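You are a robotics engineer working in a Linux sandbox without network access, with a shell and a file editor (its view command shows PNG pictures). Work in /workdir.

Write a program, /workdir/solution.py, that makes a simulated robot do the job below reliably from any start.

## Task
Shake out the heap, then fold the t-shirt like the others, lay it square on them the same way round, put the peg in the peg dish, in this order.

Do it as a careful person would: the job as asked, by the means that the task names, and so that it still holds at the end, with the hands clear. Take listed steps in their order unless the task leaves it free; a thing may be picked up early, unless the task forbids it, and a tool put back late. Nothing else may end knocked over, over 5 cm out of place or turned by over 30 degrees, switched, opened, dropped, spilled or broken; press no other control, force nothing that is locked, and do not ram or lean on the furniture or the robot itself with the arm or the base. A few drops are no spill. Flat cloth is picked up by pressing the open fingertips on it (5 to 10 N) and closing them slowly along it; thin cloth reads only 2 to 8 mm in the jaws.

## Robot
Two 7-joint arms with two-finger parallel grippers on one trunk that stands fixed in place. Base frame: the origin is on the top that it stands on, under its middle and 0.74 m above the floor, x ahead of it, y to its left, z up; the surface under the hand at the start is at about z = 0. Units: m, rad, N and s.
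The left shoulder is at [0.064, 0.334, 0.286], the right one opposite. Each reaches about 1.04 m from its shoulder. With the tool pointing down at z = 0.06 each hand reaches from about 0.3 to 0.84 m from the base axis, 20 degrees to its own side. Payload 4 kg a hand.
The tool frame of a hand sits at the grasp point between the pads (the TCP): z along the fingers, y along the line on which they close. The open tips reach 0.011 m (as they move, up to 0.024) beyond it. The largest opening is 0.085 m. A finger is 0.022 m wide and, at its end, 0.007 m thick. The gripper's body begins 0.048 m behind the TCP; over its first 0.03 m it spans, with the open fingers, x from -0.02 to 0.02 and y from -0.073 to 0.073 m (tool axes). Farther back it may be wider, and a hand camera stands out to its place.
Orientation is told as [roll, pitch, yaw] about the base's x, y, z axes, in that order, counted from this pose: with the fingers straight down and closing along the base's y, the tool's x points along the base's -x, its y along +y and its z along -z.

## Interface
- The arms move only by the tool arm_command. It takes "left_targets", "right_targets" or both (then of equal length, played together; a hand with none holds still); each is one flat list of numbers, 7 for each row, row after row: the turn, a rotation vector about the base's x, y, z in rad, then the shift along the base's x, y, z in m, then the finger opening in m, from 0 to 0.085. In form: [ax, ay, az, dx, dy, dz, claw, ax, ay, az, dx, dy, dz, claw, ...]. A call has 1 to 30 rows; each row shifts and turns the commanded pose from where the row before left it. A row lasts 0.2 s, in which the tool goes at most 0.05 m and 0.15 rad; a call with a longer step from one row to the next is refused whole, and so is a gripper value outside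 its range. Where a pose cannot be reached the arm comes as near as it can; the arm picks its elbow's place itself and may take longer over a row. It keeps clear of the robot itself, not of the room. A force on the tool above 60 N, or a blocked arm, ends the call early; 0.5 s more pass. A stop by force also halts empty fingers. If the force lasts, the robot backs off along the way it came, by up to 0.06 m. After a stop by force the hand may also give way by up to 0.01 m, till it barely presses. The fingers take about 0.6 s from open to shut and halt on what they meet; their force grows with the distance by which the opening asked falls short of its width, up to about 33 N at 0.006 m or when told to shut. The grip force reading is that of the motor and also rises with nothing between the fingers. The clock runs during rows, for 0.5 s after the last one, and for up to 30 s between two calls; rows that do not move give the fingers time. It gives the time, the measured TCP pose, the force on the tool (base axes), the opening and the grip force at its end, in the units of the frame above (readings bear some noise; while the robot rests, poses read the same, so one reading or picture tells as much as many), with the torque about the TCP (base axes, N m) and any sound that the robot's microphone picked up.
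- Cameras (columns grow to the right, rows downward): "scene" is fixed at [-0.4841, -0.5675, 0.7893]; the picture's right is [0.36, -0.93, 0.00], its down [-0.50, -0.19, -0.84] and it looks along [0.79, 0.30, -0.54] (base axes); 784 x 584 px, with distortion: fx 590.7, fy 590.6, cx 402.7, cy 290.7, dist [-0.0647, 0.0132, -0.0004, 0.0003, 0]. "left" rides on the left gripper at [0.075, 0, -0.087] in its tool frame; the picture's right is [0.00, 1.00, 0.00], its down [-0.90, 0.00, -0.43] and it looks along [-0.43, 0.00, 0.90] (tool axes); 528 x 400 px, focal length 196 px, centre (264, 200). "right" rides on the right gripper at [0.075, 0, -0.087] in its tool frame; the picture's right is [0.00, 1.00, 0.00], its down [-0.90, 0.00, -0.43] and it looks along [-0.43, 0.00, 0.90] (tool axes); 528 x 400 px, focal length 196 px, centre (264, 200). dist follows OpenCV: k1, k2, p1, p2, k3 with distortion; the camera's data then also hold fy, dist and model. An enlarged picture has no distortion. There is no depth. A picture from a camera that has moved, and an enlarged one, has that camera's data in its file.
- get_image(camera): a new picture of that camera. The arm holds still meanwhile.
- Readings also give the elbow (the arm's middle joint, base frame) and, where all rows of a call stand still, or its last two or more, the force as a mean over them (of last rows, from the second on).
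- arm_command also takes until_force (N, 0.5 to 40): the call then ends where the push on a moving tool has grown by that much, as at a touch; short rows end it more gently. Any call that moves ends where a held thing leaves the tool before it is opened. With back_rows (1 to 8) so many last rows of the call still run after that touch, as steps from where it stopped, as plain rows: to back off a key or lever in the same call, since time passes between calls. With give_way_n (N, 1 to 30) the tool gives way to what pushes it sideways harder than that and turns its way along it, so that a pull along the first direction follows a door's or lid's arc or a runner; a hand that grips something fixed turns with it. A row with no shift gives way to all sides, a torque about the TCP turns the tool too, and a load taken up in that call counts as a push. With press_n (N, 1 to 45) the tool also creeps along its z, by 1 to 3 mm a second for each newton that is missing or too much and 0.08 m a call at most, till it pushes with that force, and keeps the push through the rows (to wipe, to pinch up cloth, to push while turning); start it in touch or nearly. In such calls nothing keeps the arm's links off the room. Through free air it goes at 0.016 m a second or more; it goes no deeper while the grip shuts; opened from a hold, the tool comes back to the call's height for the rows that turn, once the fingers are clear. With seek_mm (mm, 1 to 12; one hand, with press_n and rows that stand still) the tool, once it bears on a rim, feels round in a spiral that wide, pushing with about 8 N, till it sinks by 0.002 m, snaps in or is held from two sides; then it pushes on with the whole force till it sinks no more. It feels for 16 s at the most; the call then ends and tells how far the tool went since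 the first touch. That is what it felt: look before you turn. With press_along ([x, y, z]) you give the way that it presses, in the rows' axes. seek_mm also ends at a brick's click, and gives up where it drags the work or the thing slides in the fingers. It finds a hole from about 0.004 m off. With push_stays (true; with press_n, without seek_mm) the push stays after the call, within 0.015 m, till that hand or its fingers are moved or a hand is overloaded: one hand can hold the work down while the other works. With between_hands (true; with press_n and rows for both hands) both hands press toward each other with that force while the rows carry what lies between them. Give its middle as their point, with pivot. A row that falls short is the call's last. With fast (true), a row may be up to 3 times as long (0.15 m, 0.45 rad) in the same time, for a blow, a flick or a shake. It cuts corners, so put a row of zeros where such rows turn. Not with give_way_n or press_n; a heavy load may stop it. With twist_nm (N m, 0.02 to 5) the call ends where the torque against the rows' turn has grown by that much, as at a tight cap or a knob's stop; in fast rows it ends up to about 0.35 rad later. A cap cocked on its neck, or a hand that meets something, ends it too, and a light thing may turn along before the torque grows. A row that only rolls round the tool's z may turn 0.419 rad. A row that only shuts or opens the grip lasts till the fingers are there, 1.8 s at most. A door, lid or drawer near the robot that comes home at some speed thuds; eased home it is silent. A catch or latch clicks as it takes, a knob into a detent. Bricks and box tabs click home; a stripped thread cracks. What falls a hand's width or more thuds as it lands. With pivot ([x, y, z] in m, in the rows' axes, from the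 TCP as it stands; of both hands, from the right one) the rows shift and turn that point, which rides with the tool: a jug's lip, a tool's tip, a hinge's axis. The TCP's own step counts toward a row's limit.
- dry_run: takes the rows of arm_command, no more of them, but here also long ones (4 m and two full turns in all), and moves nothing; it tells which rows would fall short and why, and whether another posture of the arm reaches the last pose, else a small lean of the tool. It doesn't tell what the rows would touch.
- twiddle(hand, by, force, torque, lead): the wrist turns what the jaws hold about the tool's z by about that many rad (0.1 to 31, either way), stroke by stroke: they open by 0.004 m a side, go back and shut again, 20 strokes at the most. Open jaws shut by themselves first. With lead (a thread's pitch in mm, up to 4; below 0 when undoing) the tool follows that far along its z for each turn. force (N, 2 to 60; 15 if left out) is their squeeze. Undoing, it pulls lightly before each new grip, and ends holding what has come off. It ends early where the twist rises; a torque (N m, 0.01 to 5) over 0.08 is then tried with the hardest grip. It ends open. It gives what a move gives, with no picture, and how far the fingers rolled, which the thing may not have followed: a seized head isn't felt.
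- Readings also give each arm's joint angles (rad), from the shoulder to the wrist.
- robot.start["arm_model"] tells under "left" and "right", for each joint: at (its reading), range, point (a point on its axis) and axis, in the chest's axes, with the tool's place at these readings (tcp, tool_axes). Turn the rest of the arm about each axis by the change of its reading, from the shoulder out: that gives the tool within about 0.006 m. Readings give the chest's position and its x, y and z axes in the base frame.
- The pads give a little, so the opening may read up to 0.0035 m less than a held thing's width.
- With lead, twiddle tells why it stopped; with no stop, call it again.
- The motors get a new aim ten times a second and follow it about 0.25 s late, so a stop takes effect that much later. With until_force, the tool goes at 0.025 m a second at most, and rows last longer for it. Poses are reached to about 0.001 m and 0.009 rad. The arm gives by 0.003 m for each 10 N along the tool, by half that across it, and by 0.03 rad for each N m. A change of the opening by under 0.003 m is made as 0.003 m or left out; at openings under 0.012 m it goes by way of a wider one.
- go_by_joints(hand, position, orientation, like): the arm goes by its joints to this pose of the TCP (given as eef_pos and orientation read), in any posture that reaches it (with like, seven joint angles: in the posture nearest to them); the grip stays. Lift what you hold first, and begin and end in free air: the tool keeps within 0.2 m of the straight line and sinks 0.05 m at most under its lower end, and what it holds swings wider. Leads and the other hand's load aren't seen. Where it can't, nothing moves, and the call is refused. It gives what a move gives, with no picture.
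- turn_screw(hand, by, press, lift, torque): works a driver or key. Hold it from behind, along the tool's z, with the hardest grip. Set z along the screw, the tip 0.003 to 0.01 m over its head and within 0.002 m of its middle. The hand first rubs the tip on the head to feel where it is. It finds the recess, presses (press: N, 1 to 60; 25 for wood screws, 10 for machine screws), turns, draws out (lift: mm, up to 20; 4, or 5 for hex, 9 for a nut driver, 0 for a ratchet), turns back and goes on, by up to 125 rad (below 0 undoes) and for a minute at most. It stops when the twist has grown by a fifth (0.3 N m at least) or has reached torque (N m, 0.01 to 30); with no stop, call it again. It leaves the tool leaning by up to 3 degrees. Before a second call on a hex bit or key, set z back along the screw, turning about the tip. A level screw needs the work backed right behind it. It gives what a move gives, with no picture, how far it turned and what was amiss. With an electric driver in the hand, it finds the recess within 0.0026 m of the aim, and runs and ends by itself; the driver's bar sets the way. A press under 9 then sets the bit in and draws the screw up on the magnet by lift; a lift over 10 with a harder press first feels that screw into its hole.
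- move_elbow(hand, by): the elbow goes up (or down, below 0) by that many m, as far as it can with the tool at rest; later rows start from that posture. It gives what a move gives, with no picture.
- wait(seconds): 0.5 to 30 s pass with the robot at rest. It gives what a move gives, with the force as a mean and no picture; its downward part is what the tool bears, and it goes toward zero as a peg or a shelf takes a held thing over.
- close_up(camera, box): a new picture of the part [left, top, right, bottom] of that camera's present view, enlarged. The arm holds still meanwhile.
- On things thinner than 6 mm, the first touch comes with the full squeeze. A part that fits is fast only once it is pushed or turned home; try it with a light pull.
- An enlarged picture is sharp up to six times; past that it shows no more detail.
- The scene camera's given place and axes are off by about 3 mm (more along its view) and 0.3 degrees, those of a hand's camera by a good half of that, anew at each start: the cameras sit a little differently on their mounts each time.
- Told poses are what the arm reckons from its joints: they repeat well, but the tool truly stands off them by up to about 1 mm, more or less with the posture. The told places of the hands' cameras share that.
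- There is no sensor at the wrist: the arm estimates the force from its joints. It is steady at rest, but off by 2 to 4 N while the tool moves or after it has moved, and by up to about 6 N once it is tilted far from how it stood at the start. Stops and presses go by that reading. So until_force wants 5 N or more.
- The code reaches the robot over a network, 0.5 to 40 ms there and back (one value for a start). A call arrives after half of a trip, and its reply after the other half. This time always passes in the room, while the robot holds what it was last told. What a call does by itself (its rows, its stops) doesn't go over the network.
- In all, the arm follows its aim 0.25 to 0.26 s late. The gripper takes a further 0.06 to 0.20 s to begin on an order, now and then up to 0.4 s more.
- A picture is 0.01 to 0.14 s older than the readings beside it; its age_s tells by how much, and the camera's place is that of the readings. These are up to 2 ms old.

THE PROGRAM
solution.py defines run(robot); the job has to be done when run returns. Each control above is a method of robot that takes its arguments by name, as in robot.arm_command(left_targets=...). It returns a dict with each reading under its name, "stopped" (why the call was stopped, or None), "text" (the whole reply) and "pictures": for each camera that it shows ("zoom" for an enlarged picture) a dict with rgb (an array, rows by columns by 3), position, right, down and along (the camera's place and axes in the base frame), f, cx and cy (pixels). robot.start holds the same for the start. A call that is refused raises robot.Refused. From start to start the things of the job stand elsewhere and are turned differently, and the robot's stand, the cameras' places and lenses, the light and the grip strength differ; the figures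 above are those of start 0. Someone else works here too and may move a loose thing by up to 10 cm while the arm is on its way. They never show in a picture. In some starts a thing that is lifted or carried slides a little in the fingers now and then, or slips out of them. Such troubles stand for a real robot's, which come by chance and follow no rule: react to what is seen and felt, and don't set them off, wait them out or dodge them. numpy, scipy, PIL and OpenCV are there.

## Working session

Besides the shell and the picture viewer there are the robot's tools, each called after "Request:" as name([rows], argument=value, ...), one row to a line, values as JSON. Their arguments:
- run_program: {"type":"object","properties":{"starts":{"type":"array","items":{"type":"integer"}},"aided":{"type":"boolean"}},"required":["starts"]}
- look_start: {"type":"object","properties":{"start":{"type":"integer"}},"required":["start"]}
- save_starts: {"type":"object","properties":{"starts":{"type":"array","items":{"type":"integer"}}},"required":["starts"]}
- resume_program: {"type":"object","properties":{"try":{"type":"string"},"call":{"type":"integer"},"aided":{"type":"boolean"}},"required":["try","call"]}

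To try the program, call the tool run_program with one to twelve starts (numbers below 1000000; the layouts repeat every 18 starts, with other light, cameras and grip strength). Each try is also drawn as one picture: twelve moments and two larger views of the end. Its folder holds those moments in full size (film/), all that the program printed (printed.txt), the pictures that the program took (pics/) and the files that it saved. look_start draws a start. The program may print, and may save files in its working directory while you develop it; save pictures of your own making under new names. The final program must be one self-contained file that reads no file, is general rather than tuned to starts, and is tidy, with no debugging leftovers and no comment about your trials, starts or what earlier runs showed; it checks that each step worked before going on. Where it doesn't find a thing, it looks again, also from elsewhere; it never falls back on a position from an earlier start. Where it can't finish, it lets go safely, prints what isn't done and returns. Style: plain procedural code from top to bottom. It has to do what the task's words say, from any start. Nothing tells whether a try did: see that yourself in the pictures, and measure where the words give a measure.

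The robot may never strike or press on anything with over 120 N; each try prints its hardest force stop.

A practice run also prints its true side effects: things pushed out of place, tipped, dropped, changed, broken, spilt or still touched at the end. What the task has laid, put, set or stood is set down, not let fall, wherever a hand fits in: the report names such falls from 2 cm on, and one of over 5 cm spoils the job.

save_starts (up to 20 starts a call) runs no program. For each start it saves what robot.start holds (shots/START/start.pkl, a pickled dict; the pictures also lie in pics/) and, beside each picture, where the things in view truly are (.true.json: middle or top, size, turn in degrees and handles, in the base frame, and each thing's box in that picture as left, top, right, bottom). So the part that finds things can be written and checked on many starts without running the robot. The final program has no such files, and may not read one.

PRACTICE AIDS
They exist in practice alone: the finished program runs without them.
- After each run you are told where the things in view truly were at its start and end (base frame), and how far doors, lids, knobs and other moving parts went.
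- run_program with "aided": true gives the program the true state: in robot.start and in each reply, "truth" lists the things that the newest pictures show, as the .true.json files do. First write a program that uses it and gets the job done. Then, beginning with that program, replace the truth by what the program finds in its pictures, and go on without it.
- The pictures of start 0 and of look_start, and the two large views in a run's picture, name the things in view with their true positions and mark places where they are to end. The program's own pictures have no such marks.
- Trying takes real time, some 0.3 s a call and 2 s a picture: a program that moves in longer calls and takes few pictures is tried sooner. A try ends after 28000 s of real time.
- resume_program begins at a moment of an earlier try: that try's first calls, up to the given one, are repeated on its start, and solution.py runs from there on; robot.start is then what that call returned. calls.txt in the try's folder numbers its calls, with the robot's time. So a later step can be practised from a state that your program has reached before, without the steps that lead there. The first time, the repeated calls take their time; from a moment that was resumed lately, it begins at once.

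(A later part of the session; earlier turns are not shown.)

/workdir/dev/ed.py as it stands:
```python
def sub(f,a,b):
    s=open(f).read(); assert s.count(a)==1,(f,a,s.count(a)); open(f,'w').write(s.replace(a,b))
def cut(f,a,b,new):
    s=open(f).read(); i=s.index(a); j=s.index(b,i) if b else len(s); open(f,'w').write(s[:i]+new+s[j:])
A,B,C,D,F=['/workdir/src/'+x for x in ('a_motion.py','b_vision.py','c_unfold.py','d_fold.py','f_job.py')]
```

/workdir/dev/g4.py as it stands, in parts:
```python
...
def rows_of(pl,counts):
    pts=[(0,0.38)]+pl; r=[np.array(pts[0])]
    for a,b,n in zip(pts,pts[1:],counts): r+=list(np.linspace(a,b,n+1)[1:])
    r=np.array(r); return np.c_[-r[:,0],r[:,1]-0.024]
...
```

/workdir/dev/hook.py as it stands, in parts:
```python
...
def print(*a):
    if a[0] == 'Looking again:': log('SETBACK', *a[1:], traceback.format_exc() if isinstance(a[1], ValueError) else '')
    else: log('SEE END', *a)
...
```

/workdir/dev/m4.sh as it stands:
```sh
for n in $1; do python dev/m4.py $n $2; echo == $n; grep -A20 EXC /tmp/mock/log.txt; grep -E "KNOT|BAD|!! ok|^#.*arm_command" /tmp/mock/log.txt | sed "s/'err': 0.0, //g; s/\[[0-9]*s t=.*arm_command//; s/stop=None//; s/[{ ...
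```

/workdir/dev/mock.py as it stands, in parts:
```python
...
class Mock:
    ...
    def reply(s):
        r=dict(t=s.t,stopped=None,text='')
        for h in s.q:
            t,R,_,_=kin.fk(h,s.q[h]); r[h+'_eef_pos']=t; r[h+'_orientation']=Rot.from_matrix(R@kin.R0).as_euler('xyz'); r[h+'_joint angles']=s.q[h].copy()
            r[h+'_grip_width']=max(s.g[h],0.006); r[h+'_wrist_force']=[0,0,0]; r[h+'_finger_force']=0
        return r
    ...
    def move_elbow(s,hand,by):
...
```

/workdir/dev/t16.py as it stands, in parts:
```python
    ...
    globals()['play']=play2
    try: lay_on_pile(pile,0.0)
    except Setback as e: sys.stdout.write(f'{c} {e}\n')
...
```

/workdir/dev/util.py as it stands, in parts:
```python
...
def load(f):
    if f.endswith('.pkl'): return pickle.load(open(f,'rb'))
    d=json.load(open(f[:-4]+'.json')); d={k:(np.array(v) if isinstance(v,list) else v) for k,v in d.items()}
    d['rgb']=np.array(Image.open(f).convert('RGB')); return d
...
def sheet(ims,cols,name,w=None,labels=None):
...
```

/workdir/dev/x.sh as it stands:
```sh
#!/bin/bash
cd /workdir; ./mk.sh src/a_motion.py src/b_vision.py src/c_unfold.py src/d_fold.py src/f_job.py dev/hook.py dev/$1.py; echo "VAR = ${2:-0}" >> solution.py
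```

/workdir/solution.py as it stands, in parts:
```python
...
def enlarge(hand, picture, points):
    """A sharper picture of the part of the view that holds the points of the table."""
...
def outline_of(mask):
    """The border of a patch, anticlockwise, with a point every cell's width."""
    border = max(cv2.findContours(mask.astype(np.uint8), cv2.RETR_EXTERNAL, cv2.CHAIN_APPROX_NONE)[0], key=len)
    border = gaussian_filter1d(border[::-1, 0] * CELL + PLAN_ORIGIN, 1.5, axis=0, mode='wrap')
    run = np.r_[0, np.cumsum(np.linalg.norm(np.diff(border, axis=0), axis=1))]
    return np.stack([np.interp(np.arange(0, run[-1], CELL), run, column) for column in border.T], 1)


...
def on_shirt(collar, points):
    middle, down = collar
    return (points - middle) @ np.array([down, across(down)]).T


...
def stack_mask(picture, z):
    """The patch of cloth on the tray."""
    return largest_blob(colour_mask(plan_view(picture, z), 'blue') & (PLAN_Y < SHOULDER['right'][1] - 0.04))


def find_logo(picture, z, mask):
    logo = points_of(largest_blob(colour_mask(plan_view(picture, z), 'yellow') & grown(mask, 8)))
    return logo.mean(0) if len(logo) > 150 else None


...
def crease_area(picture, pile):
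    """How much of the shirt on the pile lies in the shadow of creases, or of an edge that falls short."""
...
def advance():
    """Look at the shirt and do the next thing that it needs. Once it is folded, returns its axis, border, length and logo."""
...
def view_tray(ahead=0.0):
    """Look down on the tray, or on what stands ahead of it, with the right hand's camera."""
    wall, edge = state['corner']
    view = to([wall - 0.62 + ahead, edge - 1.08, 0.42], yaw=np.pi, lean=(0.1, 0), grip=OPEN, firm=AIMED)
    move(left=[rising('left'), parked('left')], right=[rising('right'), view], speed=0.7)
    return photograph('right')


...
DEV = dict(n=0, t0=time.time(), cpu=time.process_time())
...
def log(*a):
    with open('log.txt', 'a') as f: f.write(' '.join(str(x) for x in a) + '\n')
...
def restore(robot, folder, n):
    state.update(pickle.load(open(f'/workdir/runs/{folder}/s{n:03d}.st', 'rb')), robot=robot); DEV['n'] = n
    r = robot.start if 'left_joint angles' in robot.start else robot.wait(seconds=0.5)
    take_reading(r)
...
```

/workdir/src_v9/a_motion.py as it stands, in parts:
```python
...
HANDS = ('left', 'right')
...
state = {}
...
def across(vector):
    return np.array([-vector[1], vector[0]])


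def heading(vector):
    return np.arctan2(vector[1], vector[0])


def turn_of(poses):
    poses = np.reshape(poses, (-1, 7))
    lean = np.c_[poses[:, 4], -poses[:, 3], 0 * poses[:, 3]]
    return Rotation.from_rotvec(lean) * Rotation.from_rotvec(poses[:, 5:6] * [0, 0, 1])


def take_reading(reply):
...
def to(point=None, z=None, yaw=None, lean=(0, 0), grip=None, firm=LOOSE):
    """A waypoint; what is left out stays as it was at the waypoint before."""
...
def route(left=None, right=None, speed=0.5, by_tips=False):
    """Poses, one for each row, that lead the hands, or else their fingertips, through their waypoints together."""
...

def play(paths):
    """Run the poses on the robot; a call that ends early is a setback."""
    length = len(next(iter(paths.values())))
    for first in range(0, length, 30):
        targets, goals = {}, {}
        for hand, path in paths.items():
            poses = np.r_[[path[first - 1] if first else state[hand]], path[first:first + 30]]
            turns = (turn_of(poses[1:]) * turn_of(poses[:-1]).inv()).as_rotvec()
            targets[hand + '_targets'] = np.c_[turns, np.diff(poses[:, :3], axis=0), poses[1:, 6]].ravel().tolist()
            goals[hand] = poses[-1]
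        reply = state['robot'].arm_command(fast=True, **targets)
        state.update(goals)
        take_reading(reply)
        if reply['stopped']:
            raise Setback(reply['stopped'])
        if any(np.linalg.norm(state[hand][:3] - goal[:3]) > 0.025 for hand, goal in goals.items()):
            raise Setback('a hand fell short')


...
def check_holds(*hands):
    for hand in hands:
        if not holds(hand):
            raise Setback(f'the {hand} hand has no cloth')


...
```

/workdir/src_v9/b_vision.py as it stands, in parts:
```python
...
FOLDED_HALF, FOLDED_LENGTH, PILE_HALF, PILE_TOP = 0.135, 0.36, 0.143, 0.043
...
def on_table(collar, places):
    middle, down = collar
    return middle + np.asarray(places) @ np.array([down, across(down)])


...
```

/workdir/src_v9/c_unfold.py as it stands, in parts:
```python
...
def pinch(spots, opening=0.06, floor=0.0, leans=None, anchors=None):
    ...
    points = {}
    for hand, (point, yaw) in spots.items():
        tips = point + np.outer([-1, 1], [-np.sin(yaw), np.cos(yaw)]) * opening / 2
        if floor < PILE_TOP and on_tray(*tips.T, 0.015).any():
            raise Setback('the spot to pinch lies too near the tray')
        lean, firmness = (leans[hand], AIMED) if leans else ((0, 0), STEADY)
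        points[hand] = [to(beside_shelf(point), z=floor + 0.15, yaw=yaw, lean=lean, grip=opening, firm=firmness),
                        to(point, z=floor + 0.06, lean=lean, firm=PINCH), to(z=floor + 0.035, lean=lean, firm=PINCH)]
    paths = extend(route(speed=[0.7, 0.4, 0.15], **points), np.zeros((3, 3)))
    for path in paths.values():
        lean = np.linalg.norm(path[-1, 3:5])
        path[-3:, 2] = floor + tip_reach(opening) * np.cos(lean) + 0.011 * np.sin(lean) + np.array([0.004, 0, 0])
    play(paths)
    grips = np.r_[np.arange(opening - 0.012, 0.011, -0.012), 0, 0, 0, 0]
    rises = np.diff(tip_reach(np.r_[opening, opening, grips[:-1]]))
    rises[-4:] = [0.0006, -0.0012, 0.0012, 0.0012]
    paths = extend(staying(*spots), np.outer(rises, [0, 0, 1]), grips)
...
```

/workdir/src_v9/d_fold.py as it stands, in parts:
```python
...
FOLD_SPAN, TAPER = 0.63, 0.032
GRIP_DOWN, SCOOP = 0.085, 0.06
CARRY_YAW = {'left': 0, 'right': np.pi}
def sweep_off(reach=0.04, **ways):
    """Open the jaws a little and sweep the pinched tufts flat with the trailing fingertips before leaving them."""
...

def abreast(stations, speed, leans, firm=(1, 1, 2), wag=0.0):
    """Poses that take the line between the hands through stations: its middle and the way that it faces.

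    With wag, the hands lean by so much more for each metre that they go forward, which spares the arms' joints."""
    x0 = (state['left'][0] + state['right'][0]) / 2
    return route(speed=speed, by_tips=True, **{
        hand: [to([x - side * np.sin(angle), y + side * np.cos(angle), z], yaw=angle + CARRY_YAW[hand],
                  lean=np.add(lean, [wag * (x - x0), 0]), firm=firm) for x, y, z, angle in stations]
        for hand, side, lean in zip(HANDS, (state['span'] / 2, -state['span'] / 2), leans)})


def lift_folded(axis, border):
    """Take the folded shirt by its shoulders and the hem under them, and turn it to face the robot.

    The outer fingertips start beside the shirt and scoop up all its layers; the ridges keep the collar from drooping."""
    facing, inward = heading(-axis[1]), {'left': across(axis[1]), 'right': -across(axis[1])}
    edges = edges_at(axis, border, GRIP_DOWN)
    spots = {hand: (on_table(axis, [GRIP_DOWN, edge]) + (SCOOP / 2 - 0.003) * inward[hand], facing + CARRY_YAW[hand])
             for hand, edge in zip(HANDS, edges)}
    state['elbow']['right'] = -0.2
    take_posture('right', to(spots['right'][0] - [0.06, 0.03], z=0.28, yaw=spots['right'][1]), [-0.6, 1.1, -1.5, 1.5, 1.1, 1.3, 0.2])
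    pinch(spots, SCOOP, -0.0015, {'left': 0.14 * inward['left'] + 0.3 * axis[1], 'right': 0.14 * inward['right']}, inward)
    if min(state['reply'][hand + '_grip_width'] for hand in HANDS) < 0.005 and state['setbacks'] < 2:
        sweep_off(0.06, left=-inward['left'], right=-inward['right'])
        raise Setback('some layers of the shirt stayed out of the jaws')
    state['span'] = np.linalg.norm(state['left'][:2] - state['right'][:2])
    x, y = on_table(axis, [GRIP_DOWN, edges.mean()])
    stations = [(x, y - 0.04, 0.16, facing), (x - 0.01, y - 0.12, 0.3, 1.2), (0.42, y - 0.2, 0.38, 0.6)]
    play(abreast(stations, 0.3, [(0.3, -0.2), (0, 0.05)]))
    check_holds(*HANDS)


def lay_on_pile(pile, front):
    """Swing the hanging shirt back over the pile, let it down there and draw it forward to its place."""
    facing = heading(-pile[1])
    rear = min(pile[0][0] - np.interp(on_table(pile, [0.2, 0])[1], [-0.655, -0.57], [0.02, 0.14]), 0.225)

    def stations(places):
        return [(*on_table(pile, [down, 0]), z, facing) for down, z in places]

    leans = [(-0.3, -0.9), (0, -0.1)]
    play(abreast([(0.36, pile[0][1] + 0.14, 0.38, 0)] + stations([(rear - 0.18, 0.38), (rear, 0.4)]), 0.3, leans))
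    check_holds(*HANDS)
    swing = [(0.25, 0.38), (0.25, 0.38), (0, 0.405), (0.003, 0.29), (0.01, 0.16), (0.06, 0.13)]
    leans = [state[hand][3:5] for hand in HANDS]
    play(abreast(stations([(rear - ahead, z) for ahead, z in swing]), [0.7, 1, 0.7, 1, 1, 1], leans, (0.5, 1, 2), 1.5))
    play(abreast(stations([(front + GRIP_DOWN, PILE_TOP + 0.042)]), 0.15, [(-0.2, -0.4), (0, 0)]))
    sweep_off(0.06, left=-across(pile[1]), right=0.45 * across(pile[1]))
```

```bash
cd /workdir; cat > /tmp/e.py <<'EOF'
exec(open('dev/ed.py').read())
s=open(D).read()
a=s.index('def abreast('); b=s.index('def lift_folded(')
s=s[:a]+'''def abreast(stations, leans, firm=(1, 1, 2)):
    """Waypoints that take the line between the hands through stations: its middle and the way that it faces."""
    return {hand: [to([x - side * np.sin(angle), y + side * np.cos(angle), z], yaw=angle + CARRY_YAW[hand], lean=lean, firm=firm)
                   for x, y, z, angle in stations]
            for hand, side, lean in zip(HANDS, (state['span'] / 2, -state['span'] / 2), leans)}


'''+s[b:]
a=s.index('def lay_on_pile(')
s=s[:a]+'''def over_pile(pile, places):
    return [(*on_table(pile, [down, 0]), z, heading(-pile[1])) for down, z in places]


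def swing(pile, rear):
    """Poses that swing the hanging shirt forward and back, and let it down as its lower edge flies out.

    The hands lean more as they go forward, which spares their joints. The lean of the left hand lifts its side
    of the shirt, so that hand is held lower, and it is turned to keep its camera off the right shoulder."""
    course = [(0.25, 0.38), (0.25, 0.38), (0, 0.405), (0.003, 0.29), (0.01, 0.16), (0.06, 0.13)]
    waypoints = abreast(over_pile(pile, [(rear - ahead, z) for ahead, z in course]), [state[hand][3:5] for hand in HANDS], (0.5, 1, 2))
    tilt = -state['left'][3]
    for (left, _), (right, _), (ahead, z) in zip(waypoints['left'], waypoints['right'], course):
        left[2:6] += [max(-0.045 * tilt, 0.125 - z), 1.5 * ahead, 0, 0.3 * tilt ** 2]
        right[3] += 1.5 * ahead
    return route(speed=1, by_tips=True, **waypoints)


def lay_on_pile(pile, front):
    """Swing the hanging shirt back over the pile, let it down there and draw it forward to its place."""
    rear = min(pile[0][0] - np.interp(on_table(pile, [0.2, 0])[1], [-0.655, -0.57], [0.035, 0.14]), 0.225)
    stations = [(0.36, pile[0][1] + 0.14, 0.38, 0)] + over_pile(pile, [(rear - 0.18, 0.38), (rear, 0.4)])
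    play(route(speed=0.3, by_tips=True, **abreast(stations, [(-0.3, -0.9), (0, -0.1)])))
    check_holds(*HANDS)
    play(swing(pile, rear))
    stations = over_pile(pile, [(front + GRIP_DOWN, PILE_TOP + 0.042)])
    play(route(speed=0.15, by_tips=True, **abreast(stations, [(-0.2, -0.4), (0, 0)])))
    sweep_off(0.06, left=-across(pile[1]), right=0.45 * across(pile[1]))
'''
open(D,'w').write(s)
sub(D,"play(abreast(stations, 0.3, [(0.3, -0.2), (0, 0.05)]))","play(route(speed=0.3, by_tips=True, **abreast(stations, [(0.3, -0.2), (0, 0.05)])))")
sub(D,"(SCOOP / 2 - 0.003) * inward[hand]","SCOOP / 2 * inward[hand]")
sub(C,"route(speed=[0.7, 0.4, 0.15], **points)","route(speed=[0.7, 0.4, 0.15], by_tips=bool(leans), **points)")
sub(A,'''            poses = np.r_[[path[first - 1] if first else state[hand]], path[first:first + 30]]
            turns = (turn_of(poses[1:]) * turn_of(poses[:-1]).inv()).as_rotvec()
            targets[hand + '_targets'] = np.c_[turns, np.diff(poses[:, :3], axis=0), poses[1:, 6]].ravel().tolist()
            goals[hand] = poses[-1]
''','''            targets[hand + '_targets'] = rows_of(path[first - 1] if first else state[hand], path[first:first + 30])
            goals[hand] = path[:first + 30][-1]
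''')
sub(A,'''def play(paths):''','''def rows_of(origin, path):
    poses = np.r_[[origin], path]
    turns = (turn_of(poses[1:]) * turn_of(poses[:-1]).inv()).as_rotvec()
    return np.c_[turns, np.diff(poses[:, :3], axis=0), poses[1:, 6]].ravel().tolist()


def play(paths):''')
EOF
python /tmp/e.py; python dev/t16.py 115 114 127 122 135 143 142; grep -l dry_run runs/*/calls.txt | head
```

```text
115 l [13 16  0 13 10 13 14  6] j77377224 st=0.128 [-0.55 -0.98  0.02] [-0.12 -1.18  0.08] [-0.54 -0.8   0.08] x=0.133 gap=0.103
115 r [18 19  0 19 21 17 19  7] j16411426 st=0.130 [-0.06 -0.06  3.12] [ 0.33 -0.05  3.13] [-0.05  0.08  3.13] x=0.119 gap=0.000
114 l [12 15  0 14 12 13 17  5] j66777224 st=0.129 [-0.72 -0.78  0.01] [-0.28 -1.03  0.13] [-0.72 -0.59  0.13] x=0.156 gap=0.093
114 r [20 20  0 22 19 21 26 11] j16561466 st=0.130 [-0.11  0.05  3.11] [0.3  0.05 3.12] [-0.09  0.21  3.11] x=0.138 gap=0.000
127 l [12 12  0 13  9 14 19 10] j16377224 st=0.125 [-0.9  -0.82  0.07] [-0.44 -1.1   0.25] [-0.91 -0.73  0.25] x=0.150 gap=0.102
127 r [28 32  8 29 24 31 35 14] j66266666 st=0.130 [0.32 0.26 3.17] [0.64 0.15 3.15] [0.33 0.23 3.14] x=0.126 gap=0.000
122 l [13 14  0  8  9 14 19  3] j77671221 st=0.129 [-0.76 -0.98  0.17] [-0.33 -1.12  0.22] [-0.75 -0.84  0.21] x=0.080 gap=0.098
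122 r [18 23  1 22 21 17 21  8] j66611331 st=0.130 [ 0.22 -0.17  3.18] [ 0.58 -0.08  3.19] [ 0.22 -0.02  3.18] x=0.068 gap=0.000
135 l [ 9 12  0  8 10 15 18  4] j17733221 st=0.124 [-0.92 -1.01  0.29] [-0.37 -1.11  0.28] [-0.9  -0.92  0.28] x=0.056 gap=0.104
135 r [17 24  0 24 19 20 25 10] j66611331 st=0.130 [ 0.21 -0.23  3.17] [ 0.58 -0.16  3.18] [ 0.23 -0.09  3.17] x=0.039 gap=0.000
143 l [12 12  0  9 10 15 19  4] j77611221 st=0.126 [-0.97 -0.98  0.35] [-0.55 -1.11  0.37] [-0.95 -0.91  0.37] x=0.054 gap=0.100
143 r [17 24  1 24 19 19 24  9] j66611331 st=0.130 [ 0.22 -0.22  3.23] [ 0.59 -0.13  3.24] [ 0.23 -0.09  3.22] x=0.048 gap=0.000
142 l [10  8  1  9 11 15 18  4] j11433221 st=0.125 [-0.92 -0.99  0.33] [-0.43 -1.03  0.36] [-0.91 -0.88  0.37] x=0.045 gap=0.111
142 r [19 23  1 22 19 19 23  9] j76611331 st=0.130 [ 0.21 -0.22  3.25] [ 0.57 -0.12  3.26] [ 0.21 -0.08  3.25] x=0.045 gap=0.000
runs/006_start12/calls.txt
runs/006_start30/calls.txt
runs/006_start6/calls.txt
```

```bash
cd /workdir; grep -h -A1 dry_run runs/006_start12/calls.txt | head -5 | cut -c1-400; grep -h -i -A2 "dry" runs/006_start12/log.txt runs/006_start12/printed.txt 2>/dev/null | head -20 | cut -c1-500
cat > dev/x5.py <<'EOF'
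def peek(pile):
    p = view_tray(); m = stack_mask(p, PILE_TOP + 0.01); d, s = on_shirt(pile, outline_of(m)).T
    logo = find_logo(p, PILE_TOP + 0.022, m)
    z = enlarge('right', p, on_table(pile, [[-0.08, -0.18], [-0.08, 0.18], [0.4, -0.18], [0.4, 0.18]]))
    log('PLACED', np.array([d.min(), d.max(), s.min(), s.max()]), logo is not None and on_shirt(pile, logo), crease_area(z, pile))
def swing(pile, rear, inner=swing):
    paths = inner(pile, rear)
    if not DEV.get('dry'):
        DEV['dry'] = 1
        for back in (0, 0.01, 0.02, 0.04):
            t = {h + '_targets': rows_of(state[h], paths[h] + np.r_[back * pile[1], np.zeros(5)]) for h in HANDS}
            try:
                r = state['robot'].robot.dry_run(**t); log('DRY', back, {k: v for k, v in r.items() if k != 'truth'})
            except Exception as e: log('DRY', back, repr(e))
    return paths
def main(robot):
    pile, pile_length = (np.array([0.24, -0.633]), np.array([-0.996, -0.085])), 0.3526
    restore(robot, '035_start143', 81); DEV['snap'] = 'lay_on_pile>call'
    folded = advance()
    lift_folded(*folded[:2]); lay_on_pile(pile, (pile_length - folded[2]) / 2); peek(pile)
EOF
bash dev/x.sh x5; python -c "import ast;ast.parse(open('/workdir/solution.py').read())"; sed -n 78,84p runs/035_start143/calls.txt | cut -c1-120
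```

```text
16 29.8 s dry_run
17 33.0 s arm_command
78 205.1 s get_image
79 208.0 s arm_command
80 208.0 s get_image
81 208.0 s close_up
82 212.1 s go_by_joints
83 215.3 s arm_command
84 218.8 s arm_command
```

Request:
resume_program(try="035_start143", call=81, aided=true)

```text
start 143: the program ran to its end; ended at 237 s after 21 calls; force stops 0; side effects: none; picture: runs/036_start143/film.png
truly, at the start (base frame, m): blue work t-shirt middle [0.081, -0.165, 0.041], its own corners (two of the hem, then the upper outer ends) [[0.176, -0.153, 0.009], [0.073, -0.187, 0.001], [0.168, -0.058, 0.008], [0.156, -0.229, 0.001]], the middle of its top edge [-0.025, -0.131, 0.004], 12% lying open; peg middle [0.38, -0.56, 0.009], turned -111.0 degrees; peg dish top [0.41, -0.71, 0.004], turned -15.0 degrees; peg dish middle [0.41, -0.71, 0.015], turned -15.0 degrees; laundry tote middle [0.416, 0.355, 0.423], turned -92.0 degrees
truly, at the end (base frame, m): blue work t-shirt middle [0.054, -0.654, 0.061], its own corners (two of the hem, then the upper outer ends) [[0.121, -0.579, 0.055], [0.194, -0.701, 0.051], [0.118, -0.645, 0.071], [0.068, -0.683, 0.067]], the middle of its top edge [0.209, -0.636, 0.045], 26% lying open; peg middle [0.38, -0.56, 0.009], turned -111.0 degrees; peg dish top [0.41, -0.71, 0.004], turned -15.0 degrees; laundry tote middle [0.416, 0.355, 0.423], turned -92.0 degrees; folded work t-shirt middle [0.071, -0.648, 0.033], turned -85.0 degrees; folded work t-shirt middle [0.084, -0.64, 0.013], turned -87.0 degrees; shirt tray middle [0.076, -0.646, 0.013], turned -86.0 degrees
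```

```bash
cd /workdir; sed -e 's/F=.* w=/w=/' runs/036_start143/log.txt | grep -v "  T {" | cut -c1-420 | tail -48; cat > dev/t17.py <<'EOF'
exec(open('/workdir/dev/ev.py').read())
import sys
ims=[];nm=[]
for R in sys.argv[1:]:
    d=glob.glob(f'/workdir/runs/{R}*')[0]
    for f in sorted(glob.glob(d+'/q*.jpg'))[:3]:
        ims.append(np.clip(np.array(Image.open(f))*1.3,0,255).astype('u1')[170:584,334:784]); nm.append(R+f[-22:])
    p=pickle.load(open(sorted(glob.glob(d+'/p*z.pkl'))[-1],'rb')); ims.append(p['rgb']); nm.append('end')
sheet(ims,4,'/workdir/v/a.png',480,nm)
EOF
python dev/t17.py 036
```

```text
#82 [2625s t=209.0 cpu=1.50] arm_command advance>look>overview rows=2 stop=None 
     l [0.191 0.059 0.381] o=[-0.26  0.24] w=0.0851 f=0.1 q=[ 1.56  0.24  0.72  1.46 -0.2   1.86  0.29] 
     r [ 0.329 -0.155  0.501] o=[0.14 0.01] w=0.0851 f=0.2 q=[ 0.01 -0.02 -0.61  1.26  0.07  1.78 -0.6 ]
#83 [2626s t=0.0 cpu=0.00] get_image advance>look>overview>photograph 
#84 [2627s t=0.0 cpu=0.03] close_up advance>look>enlarge 
SEE area 0.091 collar (array([ 0.397, -0.126]), array([ 0.158, -0.987]))
SEE logo [0.181 0.082] shape (array([ 0.4  , -0.125]), array([ 0.03, -1.  ])) 0.34433437679734047 0.008885477477888731
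SEE band [array([-0.142,  0.127]), array([-0.143,  0.146]), array([-0.143,  0.139]), array([-0.139,  0.137]), array([-0.137,  0.136])] [ 0.    -0.003]
#85 [2633s t=213.1 cpu=0.04] go_by_joints lift_folded>take_posture rows=0 stop=None 
     r [ 0.459 -0.237  0.28 ] o=[-0.   -0.01] w=0.0851 f=0.0 q=[-0.59  0.83 -1.65  1.6   0.83  1.61  0.55]
#86 [2655s t=216.2 cpu=0.11] arm_command lift_folded>pinch rows=9 stop=None 
     l [ 0.286 -0.21   0.025] o=[ 0.14 -0.2 ] w=0.0612 f=2.0 q=[ 1.57  0.91  0.61  1.63 -0.79  0.59  0.97] 
     r [ 0.52  -0.191  0.024] o=[-0.08 -0.7 ] w=0.0612 f=3.0 q=[ 0.28  1.29 -0.79  1.21  1.13  1.77  0.38]
#87 [2724s t=219.9 cpu=0.00] arm_command lift_folded>pinch rows=9 stop=None 
     l [ 0.311 -0.209  0.03 ] o=[ 0.15 -0.2 ] w=0.0084 f=20.3 q=[ 1.52  0.91  0.61  1.61 -0.78  0.59  0.99] 
     r [ 0.499 -0.189  0.031] o=[-0.08 -0.7 ] w=0.0084 f=22.5 q=[ 0.28  1.25 -0.8   1.3   1.1   1.75  0.32]
#88 [2776s t=222.7 cpu=0.07] arm_command lift_folded rows=10 stop=None 
     l [ 0.355 -0.325  0.373] o=[ 0.39 -0.31] w=0.0076 f=18.0 q=[ 1.52  0.75  0.71  0.77 -0.28  1.25  1.47] 
     r [ 0.471 -0.491  0.375] o=[0.03 0.05] w=0.0076 f=21.5 q=[-1.09  0.56 -1.26  1.26  0.49  1.65  0.56]
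#89 [2860s t=226.5 cpu=0.13] arm_command lay_on_pile rows=10 stop=None 
     l [ 0.051 -0.539  0.379] o=[-0.71 -0.69] w=0.0076 f=18.3 q=[ 1.17  1.15 -0.35  0.59 -1.18  1.    2.02] 
     r [ 0.043 -0.739  0.398] o=[ 0.28 -0.2 ] w=0.0076 f=21.4 q=[-2.82  0.57 -1.67  1.47  0.38  1.42  1.31]
DRY 0 {'stopped': None, 'text': 'every row is in reach', 'every row is in reach': '', 'pictures': {}}
DRY 0.01 {'stopped': None, 'text': 'every row is in reach', 'every row is in reach': '', 'pictures': {}}
DRY 0.02 {'stopped': None, 'text': 'every row is in reach', 'every row is in reach': '', 'pictures': {}}
DRY 0.04 {'stopped': None, 'text': 'every row is in reach', 'every row is in reach': '', 'pictures': {}}
#91 [2928s t=230.0 cpu=0.18] arm_command lay_on_pile rows=8 stop=None 
     l [ 0.11  -0.534  0.104] o=[-0.68 -0.7 ] w=0.0076 f=17.8 q=[ 1.1   1.53 -0.37  0.54 -1.19  1.    2.36] 
     r [ 0.1   -0.738  0.129] o=[ 0.37 -0.05] w=0.0076 f=21.6 q=[-2.5   0.89 -1.24  1.93  0.65  0.83  1.11]
#93 [2979s t=232.1 cpu=0.06] arm_command lay_on_pile rows=3 stop=None 
     l [ 0.152 -0.532  0.08 ] o=[-0.34 -0.61] w=0.0076 f=18.1 q=[ 1.3   1.29  0.07  0.61 -0.83  0.82  2.22] 
     r [ 0.154 -0.736  0.086] o=[0.17 0.04] w=0.0076 f=21.4 q=[-2.11  0.85 -1.02  1.88  0.72  0.86  0.86]
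#95 [3024s t=234.3 cpu=0.05] arm_command lay_on_pile>sweep_off rows=8 stop=None 
     l [ 0.146 -0.473  0.13 ] o=[-0.56 -0.52] w=0.0304 f=0.1 q=[ 1.16  1.22 -0.08  0.68 -0.88  1.07  2.27] 
     r [ 0.158 -0.762  0.134] o=[0.17 0.03] w=0.0304 f=0.1 q=[-2.12  0.82 -1.1   1.75  0.65  1.    0.93]
#96 [3031s t=237.0 cpu=0.08] arm_command peek>view_tray rows=9 stop=None 
     l [0.19  0.06  0.381] o=[-0.44  0.11] w=0.0851 f=0.0 q=[ 1.33  0.24  0.63  1.49 -0.35  1.88  0.43] 
     r [ 0.021 -0.654  0.42 ] o=[0.11 0.  ] w=0.0851 f=0.1 q=[-2.89  0.43 -1.67  1.43  0.32  1.71  1.28]
#97 [3032s t=0.0 cpu=0.00] get_image peek>view_tray>photograph 
#98 [3033s t=0.0 cpu=0.03] close_up peek>enlarge 
PLACED [ 0.006  0.353 -0.157  0.147] [0.186 0.067] 0.000233
```

View /workdir/v/a.png

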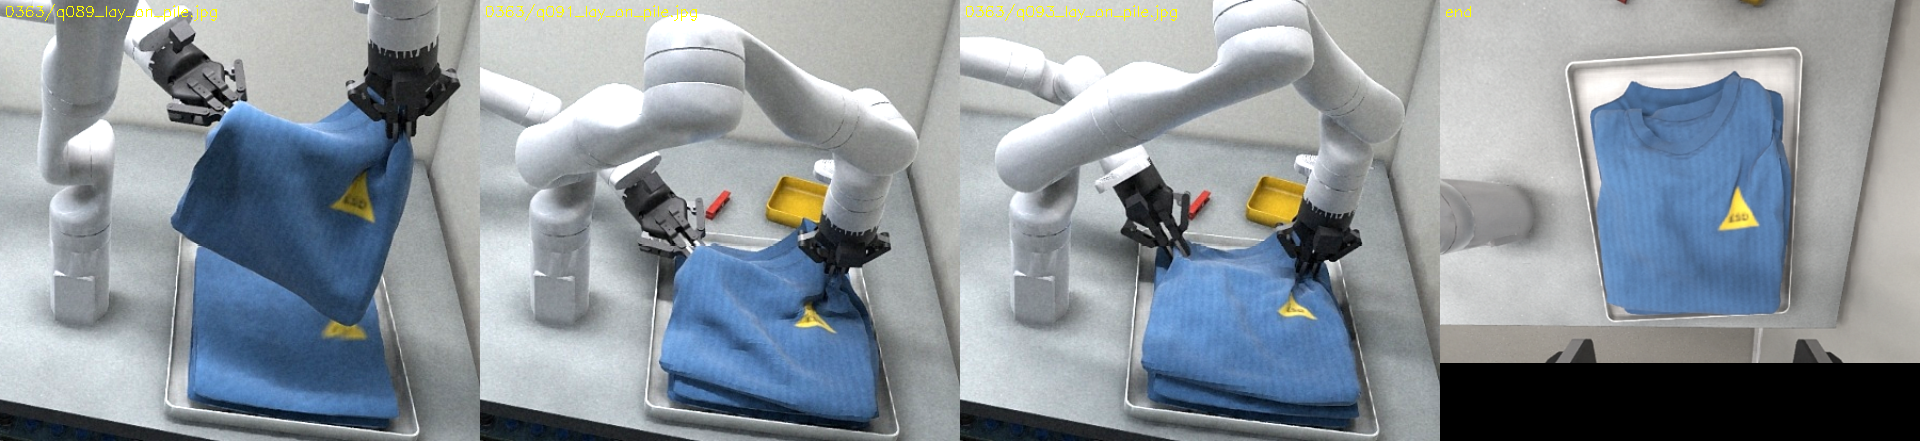

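```bash
cd /workdir; for x in 035_start127:'11[4-9]' 034_start114:'9[1-6]' 034_start115:'6[6-9]'; do grep -A2 -E "^#${x#*:} .*arm_command" runs/${x%:*}/log.txt | grep -E "^     r" | sed -e 's/F=.* f=[0-9.]*//'; echo; done
```

```text
     r [ 0.557 -0.061  0.034] o=[-0.14  0.04]  q=[ 0.02  1.2  -1.    1.23  0.84  1.25  0.62]
     r [ 0.471 -0.343  0.372] o=[-0.05  0.05]  q=[-0.75  0.48 -1.15  1.3   0.37  1.66  0.29]
     r [ 0.121 -0.678  0.398] o=[0.32 0.25]  q=[-2.36  0.49 -1.19  1.31  0.06  1.76  1.22]
     r [ 0.179 -0.677  0.127] o=[0.41 0.23]  q=[-2.17  0.76 -0.91  1.89  0.15  0.9   1.28]

     r [ 0.561 -0.077  0.032] o=[-0.12  0.01]  q=[-0.01  1.23 -1.08  1.24  0.94  1.31  0.57]
     r [ 0.474 -0.361  0.375] o=[-0.05  0.04]  q=[-0.81  0.55 -1.27  1.28  0.46  1.71  0.25]
     r [ 0.134 -0.668  0.4  ] o=[-0.11  0.04]  q=[-2.21  0.37 -1.36  1.4   0.42  1.75  0.86]
     r [ 0.192 -0.674  0.129] o=[-0.07  0.21]  q=[-1.86  0.81 -1.07  1.78  0.65  1.23  0.53]

     r [ 0.556 -0.172  0.032] o=[-0.13 -0.02]  q=[-0.24  1.3  -1.26  1.38  1.13  1.42  0.61]
     r [ 0.47  -0.457  0.376] o=[-0.01  0.04]  q=[-1.04  0.7  -1.55  1.26  0.69  1.8   0.29]
     r [ 0.118 -0.741  0.399] o=[-0.06 -0.07]  q=[-2.18  0.7  -1.72  1.31  0.82  1.87  0.67]
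```

```bash
cd /workdir; cat > /tmp/e.py <<'EOF'
exec(open('dev/ed.py').read())
sub(D,"[-0.655, -0.57], [0.035, 0.14])","[-0.655, -0.55], [0.035, 0.145])")
sub(D,"on_table(pile, [down, 0]), z,","on_table(pile, [down, 0.005]), z,")
sub(D,"right=0.45 * across(pile[1])","right=0.55 * across(pile[1])")
EOF
python /tmp/e.py; python dev/t16.py 114 127 143; cp src/d_fold.py /tmp/d.bak
sed -i 's/lean=lean, firm=firm)$/lean=lean, firm=firm if hand=="left" or firm[0]<1 else (3,3,2))/' src/d_fold.py; echo; python dev/t16.py 114 127 143 135| grep " r "; for n in 1 8 6 2; do python dev/t12.py $n; done; cp /tmp/d.bak src/d_fold.py; echo;  for n in 1 8 6 2; do python dev/t12.py $n; done
```

```text
114 l [12 13  0 13 10 14 19 10] j16377224 st=0.128 [-0.81 -0.79  0.02] [-0.37 -1.06  0.17] [-0.83 -0.67  0.17] x=0.141 gap=0.087
114 r [21 26  0 26 21 23 29 13] j66566466 st=0.130 [0.25 0.09 3.13] [0.62 0.14 3.12] [0.26 0.19 3.11] x=0.114 gap=0.000
127 l [13 12  0 13  9 15 19  8] j17777224 st=0.125 [-0.98 -0.84  0.1 ] [-0.52 -1.13  0.29] [-0.99 -0.76  0.29] x=0.137 gap=0.101
127 r [28 33  6 29 25 31 35 14] j66266666 st=0.130 [0.39 0.25 3.17] [0.7  0.16 3.15] [0.4  0.22 3.14] x=0.110 gap=0.000
143 l [12 12  0  9 10 15 19  4] j77611221 st=0.126 [-0.97 -1.    0.35] [-0.55 -1.13  0.37] [-0.95 -0.93  0.37] x=0.053 gap=0.102
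143 r [17 24  1 24 19 19 24  9] j76611331 st=0.130 [ 0.22 -0.22  3.23] [ 0.59 -0.14  3.24] [ 0.23 -0.1   3.22] x=0.047 gap=0.000

114 r [23 28  1 29 23 25 30 12] j11166466 st=0.130 [ 0.14 -0.09  3.22] [ 0.54 -0.06  3.12] [0.16 0.07 3.11] x=0.117 gap=0.000
127 r [15 21  2 18 18 21 38 13] j76665222 st=0.129 [ 0.   -0.45  3.12] [ 0.45 -0.39  3.15] [ 0.05 -0.2   3.14] x=0.120 gap=0.000
143 r [19 24  1 24 19 20 25  9] j76611331 st=0.130 [ 0.2  -0.25  3.28] [ 0.57 -0.17  3.24] [ 0.21 -0.12  3.22] x=0.048 gap=0.000
135 r [18 23  0 25 19 21 26 10] j76611331 st=0.130 [ 0.18 -0.28  3.21] [ 0.56 -0.21  3.18] [ 0.2  -0.14  3.17] x=0.040 gap=0.000
 1 l [ 8 11  4 16 13 19 15 11] j74466225 step=0.128 lean [-0.3 -0.8] [ 0.1 -0.9] [-0.4 -0.5] x=0.14
 1 r [20 22  0 21 23 19 21  8] j16411431 step=0.130 lean [-0.  -0.1] [ 0.4 -0.1] [-0.  0.] x=0.13
 8 l [ 8 10  4 15 13 22 18 12] j14667225 step=0.129 lean [-0.3 -0.8] [ 0.1 -0.9] [-0.5 -0.4] x=0.14
 8 r [20 22  0 22 23 18 22  8] j66411431 step=0.130 lean [-0.  -0.1] [ 0.4 -0.1] [-0.  0.] x=0.14
 6 l [ 8 11  4 16 13 22 15 11] j14467225 step=0.128 lean [-0.3 -0.9] [ 0.1 -0.9] [-0.5 -0.5] x=0.14
 6 r [20 22  0 22 23 18 22  8] j16411431 step=0.130 lean [-0.  -0.1] [ 0.4 -0.1] [0. 0.] x=0.12
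 2 l [10 10  1 10  8 19 11  6] j17377223 step=0.127 lean [-0.4 -0.9] [-0. -1.] [-0.5 -0.7] x=0.13
 2 r [18 20  0 19 20 17 20  7] j16411421 step=0.130 lean [-0.  -0.1] [ 0.4 -0.1] [-0.  0.] x=0.14

 1 l [ 8 11  3 16 12 21 14 10] j74466225 step=0.128 lean [-0.3 -0.8] [ 0.1 -0.9] [-0.4 -0.5] x=0.14
 1 r [20 21  0 21 23 19 21  8] j16411431 step=0.130 lean [-0.  -0.1] [ 0.4 -0.1] [-0.  0.] x=0.13
 8 l [ 8 10  4 16 13 22 17 11] j14667225 step=0.129 lean [-0.3 -0.8] [ 0.1 -0.9] [-0.5 -0.4] x=0.14
 8 r [20 22  0 22 23 19 23  8] j66411431 step=0.130 lean [-0.  -0.1] [ 0.4 -0.1] [-0.  0.] x=0.14
 6 l [ 8 11  4 17 13 22 14 11] j14467227 step=0.128 lean [-0.3 -0.9] [ 0.1 -0.9] [-0.5 -0.5] x=0.14
 6 r [20 21  0 22 23 18 22  8] j16411431 step=0.130 lean [-0.  -0.1] [ 0.4 -0.1] [-0.  0.] x=0.12
 2 l [10 10  0 10  9 18 11  5] j17367223 step=0.127 lean [-0.4 -0.9] [-0. -1.] [-0.5 -0.7] x=0.13
 2 r [18 20  0 19 20 17 20  7] j16411421 step=0.130 lean [-0.  -0.1] [ 0.3 -0.1] [-0.  0.] x=0.14
```

```bash
cd /workdir; sed -i 's/^    try: lay_on_pile(pile,0.0)/    state["elbow"]["right"]=float(os.environ.get("ER",state["elbow"]["right"])); state["elbow"]["left"]=float(os.environ.get("EL",state["elbow"]["left"]))\n    try: lay_on_pile(pile,0.0)/' dev/t16.py; for e in -0.12 -0.06; do echo $e; ER=$e python dev/t16.py 115 114 127 122 143 135| grep " r "; done; for e in 0 -0.15; do echo L $e; ER=-0.12 EL=$e python dev/t16.py 115 114 127 143| grep " l "; done
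```

```text
-0.12
115 r [18 18  0 18 19 17 20  8] j16511221 st=0.130 [-0.09 -0.03  3.12] [ 0.3  -0.02  3.13] [-0.08  0.15  3.13] x=0.120 gap=0.000
114 r [21 26  0 26 21 23 28 13] j66261466 st=0.130 [0.23 0.09 3.13] [0.6  0.14 3.12] [0.23 0.2  3.11] x=0.114 gap=0.000
127 r [28 32  5 29 25 31 35 14] j66266666 st=0.130 [0.38 0.24 3.16] [0.7  0.16 3.15] [0.39 0.22 3.14] x=0.110 gap=0.000
122 r [18 22  1 21 20 17 20  9] j76611331 st=0.130 [ 0.22 -0.12  3.18] [ 0.58 -0.03  3.19] [0.22 0.07 3.18] x=0.068 gap=0.000
143 r [17 23  0 24 19 19 24 11] j76611331 st=0.130 [ 0.2  -0.22  3.22] [ 0.57 -0.13  3.24] [ 0.2  -0.08  3.22] x=0.048 gap=0.000
135 r [16 23  0 24 20 19 25 12] j76611331 st=0.130 [ 0.18 -0.24  3.16] [ 0.56 -0.17  3.18] [ 0.19 -0.11  3.17] x=0.040 gap=0.000
-0.06
115 r [18 21  0 21 21 17 21 11] j16611221 st=0.131 [ 0.17 -0.09  3.12] [ 0.54 -0.02  3.13] [0.17 0.15 3.13] x=0.114 gap=0.000
114 r [20 26  1 25 21 23 28 12] j66261461 st=0.130 [0.2  0.09 3.12] [0.59 0.14 3.12] [0.2  0.18 3.11] x=0.115 gap=0.000
127 r [15 17  5 17 17 21 37 12] j76725222 st=0.129 [-0.06 -0.52  3.13] [ 0.4  -0.42  3.15] [ 0.02 -0.24  3.14] x=0.120 gap=0.000
122 r [18 22  1 21 19 17 20 11] j76611321 st=0.130 [ 0.22 -0.11  3.18] [ 0.58 -0.01  3.19] [0.22 0.13 3.18] x=0.068 gap=0.000
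143 r [17 23  0 24 19 19 24 13] j76611331 st=0.130 [ 0.19 -0.21  3.22] [ 0.56 -0.12  3.24] [ 0.19 -0.07  3.22] x=0.048 gap=0.000
135 r [16 23  0 25 20 20 27 14] j16211331 st=0.130 [ 0.16 -0.25  3.16] [ 0.54 -0.19  3.18] [ 0.16 -0.14  3.17] x=0.040 gap=0.000
L 0
115 l [14 17  0 14 10 13 15  4] j77377224 st=0.128 [-0.61 -1.01  0.03] [-0.15 -1.22  0.1 ] [-0.61 -0.84  0.1 ] x=0.133 gap=0.105
114 l [11 14  0 13 10 13 18  7] j16377224 st=0.126 [-0.84 -0.8   0.03] [-0.37 -1.06  0.19] [-0.83 -0.69  0.18] x=0.141 gap=0.088
127 l [12 12  0 12  9 15 18  7] j17671224 st=0.125 [-0.97 -0.83  0.11] [-0.51 -1.12  0.29] [-0.97 -0.78  0.29] x=0.136 gap=0.099
143 l [12 11  0  9 10 15 18  5] j17611221 st=0.126 [-1.   -1.01  0.37] [-0.56 -1.13  0.39] [-0.97 -0.95  0.39] x=0.054 gap=0.102
L -0.15
115 l [15 19  1 14 11 12 17  5] j77677224 st=0.128 [-0.59 -1.    0.04] [-0.16 -1.23  0.1 ] [-0.58 -0.83  0.09] x=0.132 gap=0.102
114 l [12 14  0 14 11 14 18  5] j16377224 st=0.127 [-0.83 -0.79  0.04] [-0.37 -1.06  0.18] [-0.83 -0.64  0.18] x=0.142 gap=0.091
127 l [13 13  0 13 10 15 19  7] j17377224 st=0.125 [-0.96 -0.83  0.12] [-0.5  -1.11  0.28] [-0.97 -0.74  0.28] x=0.136 gap=0.100
143 l [12 12  0  9 10 15 18  4] j77411221 st=0.126 [-0.99 -1.01  0.37] [-0.55 -1.13  0.38] [-0.97 -0.94  0.38] x=0.054 gap=0.102
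```

```bash
cd /workdir; cat > /tmp/e.py <<'EOF'
exec(open('dev/ed.py').read())
sub(D,'''    rear = min(pile[0][0] -''','''    excess = state['reply']['right_elbow'][2] - ELBOW_HEIGHT
    if excess > 0.015:  # an upright right arm would stand in the way of the left hand
        take_reading(state['robot'].move_elbow(hand='right', by=-excess))
    rear = min(pile[0][0] -''')
sub(D,"GRIP_DOWN, SCOOP = 0.085, 0.06","GRIP_DOWN, SCOOP, ELBOW_HEIGHT = 0.085, 0.06, 0.6")
sub('dev/mock.py',"r[h+'_grip_width']=","r[h+'_elbow']=s.G['arm_frames'](h,s.q[h][None])[0][0,3]; r[h+'_grip_width']=")
EOF
python /tmp/e.py; python dev/t16.py 115 114 127 122 143 135 142; grep -h "ok elbow" /tmp/mock/log.txt; grep -l move_elbow runs/*/calls.txt | head -3; python - <<'EOF'
import pickle,numpy as np
s=pickle.load(open('/workdir/shots/0/start.pkl','rb')); print(s['right_elbow'], 0.286+0.4208*np.cos(s['right_joint angles'][1]))
EOF
```

```text
115 l [14 17  0 13 10 13 14  6] j77377224 st=0.128 [-0.55 -0.99  0.03] [-0.12 -1.2   0.08] [-0.54 -0.82  0.08] x=0.132 gap=0.103
115 r [18 19  0 19 21 17 19  7] j16411226 st=0.130 [-0.06 -0.07  3.12] [ 0.33 -0.05  3.13] [-0.05  0.07  3.13] x=0.119 gap=0.000
114 l [ 8  9  3 16 10 21 14  8] j74466235 st=0.126 [-0.33 -0.81 -0.03] [ 0.05 -0.88  0.01] [-0.41 -0.46  0.1 ] x=0.138 gap=0.073
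114 r [20 21  0 22 23 19 22  8] j16411431 st=0.130 [-0.05 -0.09  3.1 ] [ 0.34 -0.06  3.12] [-0.05  0.05  3.11] x=0.121 gap=0.000
127 l [ 8  8  3 14  9 24 12 10] j14667235 st=0.127 [-0.31 -0.83 -0.01] [ 0.07 -0.88  0.03] [-0.44 -0.48  0.11] x=0.132 gap=0.072
127 r [20 22  0 22 23 18 22  8] j16411431 st=0.130 [-0.01 -0.12  3.12] [ 0.37 -0.09  3.15] [-0.01  0.02  3.14] x=0.119 gap=0.000
122 l [15 15  0  9  9 14 19  3] j77671221 st=0.129 [-0.76 -1.    0.18] [-0.34 -1.15  0.22] [-0.75 -0.86  0.21] x=0.080 gap=0.101
122 r [18 22  1 22 21 17 21  8] j76611331 st=0.130 [ 0.21 -0.18  3.18] [ 0.58 -0.09  3.19] [ 0.22 -0.04  3.18] x=0.068 gap=0.000
143 l [11 10  0  9 10 13 19  4] j11611221 st=0.126 [-0.84 -0.97  0.24] [-0.43 -1.08  0.3 ] [-0.82 -0.86  0.3 ] x=0.052 gap=0.104
143 r [20 23  1 22 20 18 22  8] j76611331 st=0.130 [ 0.2  -0.24  3.22] [ 0.56 -0.14  3.24] [ 0.2  -0.1   3.23] x=0.048 gap=0.000
135 l [14 15  0  8 10 14 19  3] j77611223 st=0.129 [-0.77 -1.    0.2 ] [-0.36 -1.14  0.21] [-0.76 -0.85  0.21] x=0.054 gap=0.111
135 r [19 23  1 22 20 17 21  8] j76611331 st=0.130 [ 0.22 -0.2   3.17] [ 0.58 -0.1   3.18] [ 0.23 -0.06  3.17] x=0.039 gap=0.000
142 l [12 10  0  8 10 14 19  4] j11611221 st=0.127 [-0.83 -0.99  0.27] [-0.41 -1.06  0.32] [-0.82 -0.85  0.32] x=0.045 gap=0.114
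142 r [20 22  1 22 19 18 21  8] j76611331 st=0.130 [ 0.2  -0.26  3.24] [ 0.55 -0.15  3.26] [ 0.2  -0.12  3.25] x=0.046 gap=0.000
runs/007_start6/calls.txt
[0.212, -0.361, 0.677] 0.6783233470310193grep: /tmp/mock/log.txt: No such file or directory
```

```bash
cd /workdir; cat > /tmp/e.py <<'EOF'
exec(open('dev/ed.py').read())
sub(D,"[(-0.3, -0.9), (0, -0.1)]","[(-0.55, -0.9), (0, -0.1)]")
sub(D,"0.3 * tilt ** 2","0.3 * tilt")
sub(D,"[-0.655, -0.55], [0.035, 0.145])","[-0.655, -0.555], [0.035, 0.15])")
EOF
python /tmp/e.py; python dev/t16.py 115 114 127 122 143 135 142; for n in 8 2 5 3; do python dev/t12.py $n; done;  DO=T bash dev/m4.sh "0 1 3 8 17 9 16 14" xxx "BAD|EXC|Error|ok elbow" | cut -c1-200
```

```text
115 l [13 13  1 13 10 13 18  5] j66377224 st=0.128 [-0.61 -1.01 -0.01] [-0.16 -1.23  0.17] [-0.61 -0.84  0.17] x=0.132 gap=0.107
115 r [18 19  0 19 21 17 19  7] j16411226 st=0.130 [-0.06 -0.07  3.12] [ 0.33 -0.05  3.13] [-0.05  0.07  3.13] x=0.119 gap=0.000
114 l [10 13  1 13 11 14 19  6] j66777224 st=0.129 [-0.59 -0.78 -0.04] [-0.17 -0.97  0.15] [-0.61 -0.55  0.15] x=0.146 gap=0.080
114 r [20 21  0 21 23 19 21  8] j16411431 st=0.130 [-0.06 -0.08  3.1 ] [ 0.34 -0.06  3.12] [-0.05  0.06  3.11] x=0.130 gap=0.000
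127 l [ 9  9  1 12 10 14 19  7] j16777224 st=0.129 [-0.58 -0.8  -0.01] [-0.16 -0.95  0.18] [-0.6  -0.56  0.17] x=0.139 gap=0.077
127 r [20 22  0 22 23 18 22  8] j16411431 st=0.130 [-0.02 -0.12  3.13] [ 0.37 -0.08  3.15] [-0.02  0.02  3.14] x=0.127 gap=0.000
122 l [11 10  0  9 10 15 19  4] j11771221 st=0.125 [-0.85 -1.02  0.13] [-0.41 -1.19  0.3 ] [-0.84 -0.91  0.3 ] x=0.081 gap=0.104
122 r [18 22  1 22 21 17 21  8] j76611331 st=0.130 [ 0.2  -0.17  3.18] [ 0.56 -0.09  3.19] [ 0.2  -0.03  3.18] x=0.068 gap=0.000
143 l [11 10  0  9 10 15 18  4] j11711221 st=0.125 [-0.88 -0.98  0.21] [-0.47 -1.1   0.35] [-0.87 -0.88  0.35] x=0.053 gap=0.105
143 r [19 22  1 22 20 18 22  8] j76611331 st=0.130 [ 0.19 -0.24  3.22] [ 0.55 -0.14  3.24] [ 0.19 -0.1   3.23] x=0.048 gap=0.000
135 l [10  8  0  7  9 15 18  4] j11471221 st=0.125 [-0.87 -1.02  0.14] [-0.38 -1.14  0.29] [-0.85 -0.91  0.29] x=0.055 gap=0.109
135 r [19 23  1 22 20 17 21  8] j76611331 st=0.130 [ 0.21 -0.2   3.17] [ 0.57 -0.1   3.18] [ 0.22 -0.06  3.17] x=0.039 gap=0.000
142 l [11  9  0  8 10 15 18  4] j11431221 st=0.125 [-0.87 -1.    0.24] [-0.42 -1.06  0.37] [-0.87 -0.88  0.38] x=0.045 gap=0.116
142 r [20 22  1 22 19 18 21  8] j76611331 st=0.130 [ 0.2  -0.24  3.24] [ 0.56 -0.13  3.26] [ 0.21 -0.1   3.25] x=0.045 gap=0.000
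 8 l [ 9  8  1 12 11 16 19  4] j11777223 step=0.129 lean [-0.6 -0.8] [-0.2 -0.9] [-0.6 -0.6] x=0.16
 8 r [20 22  0 22 23 19 22  8] j16411431 step=0.130 lean [-0.  -0.1] [ 0.4 -0.1] [-0.  0.] x=0.15
 2 l [10  9  0  9  9 13 18  3] j11771223 step=0.129 lean [-0.6 -0.9] [-0.2 -1. ] [-0.6 -0.8] x=0.13
 2 r [18 20  0 19 20 17 20  7] j16411421 step=0.130 lean [-0.  -0.1] [ 0.3 -0.1] [-0.  0.] x=0.14
 5 l [10  9  0  9  8 14 16  4] j11771223 step=0.128 lean [-0.6 -0.9] [-0.2 -1. ] [-0.6 -0.7] x=0.13
 5 r [19 20  0 20 21 18 20  8] j16411421 step=0.130 lean [-0.  -0.1] [ 0.3 -0.1] [-0.  0.] x=0.14
 3 l [21 29  1 23 16 11 17  6] j67377224 step=0.128 lean [-0.5 -1.1] [ 0.  -1.4] [-0.5 -1. ] x=0.16
 3 r [18 18  0 18 19 17 19  7] j16411426 step=0.130 lean [-0.  -0.1] [ 0.3 -0.1] [-0.   0.1] x=0.14
== 0
== 1
== 3
== 8
== 17
== 9
== 16
== 14
```

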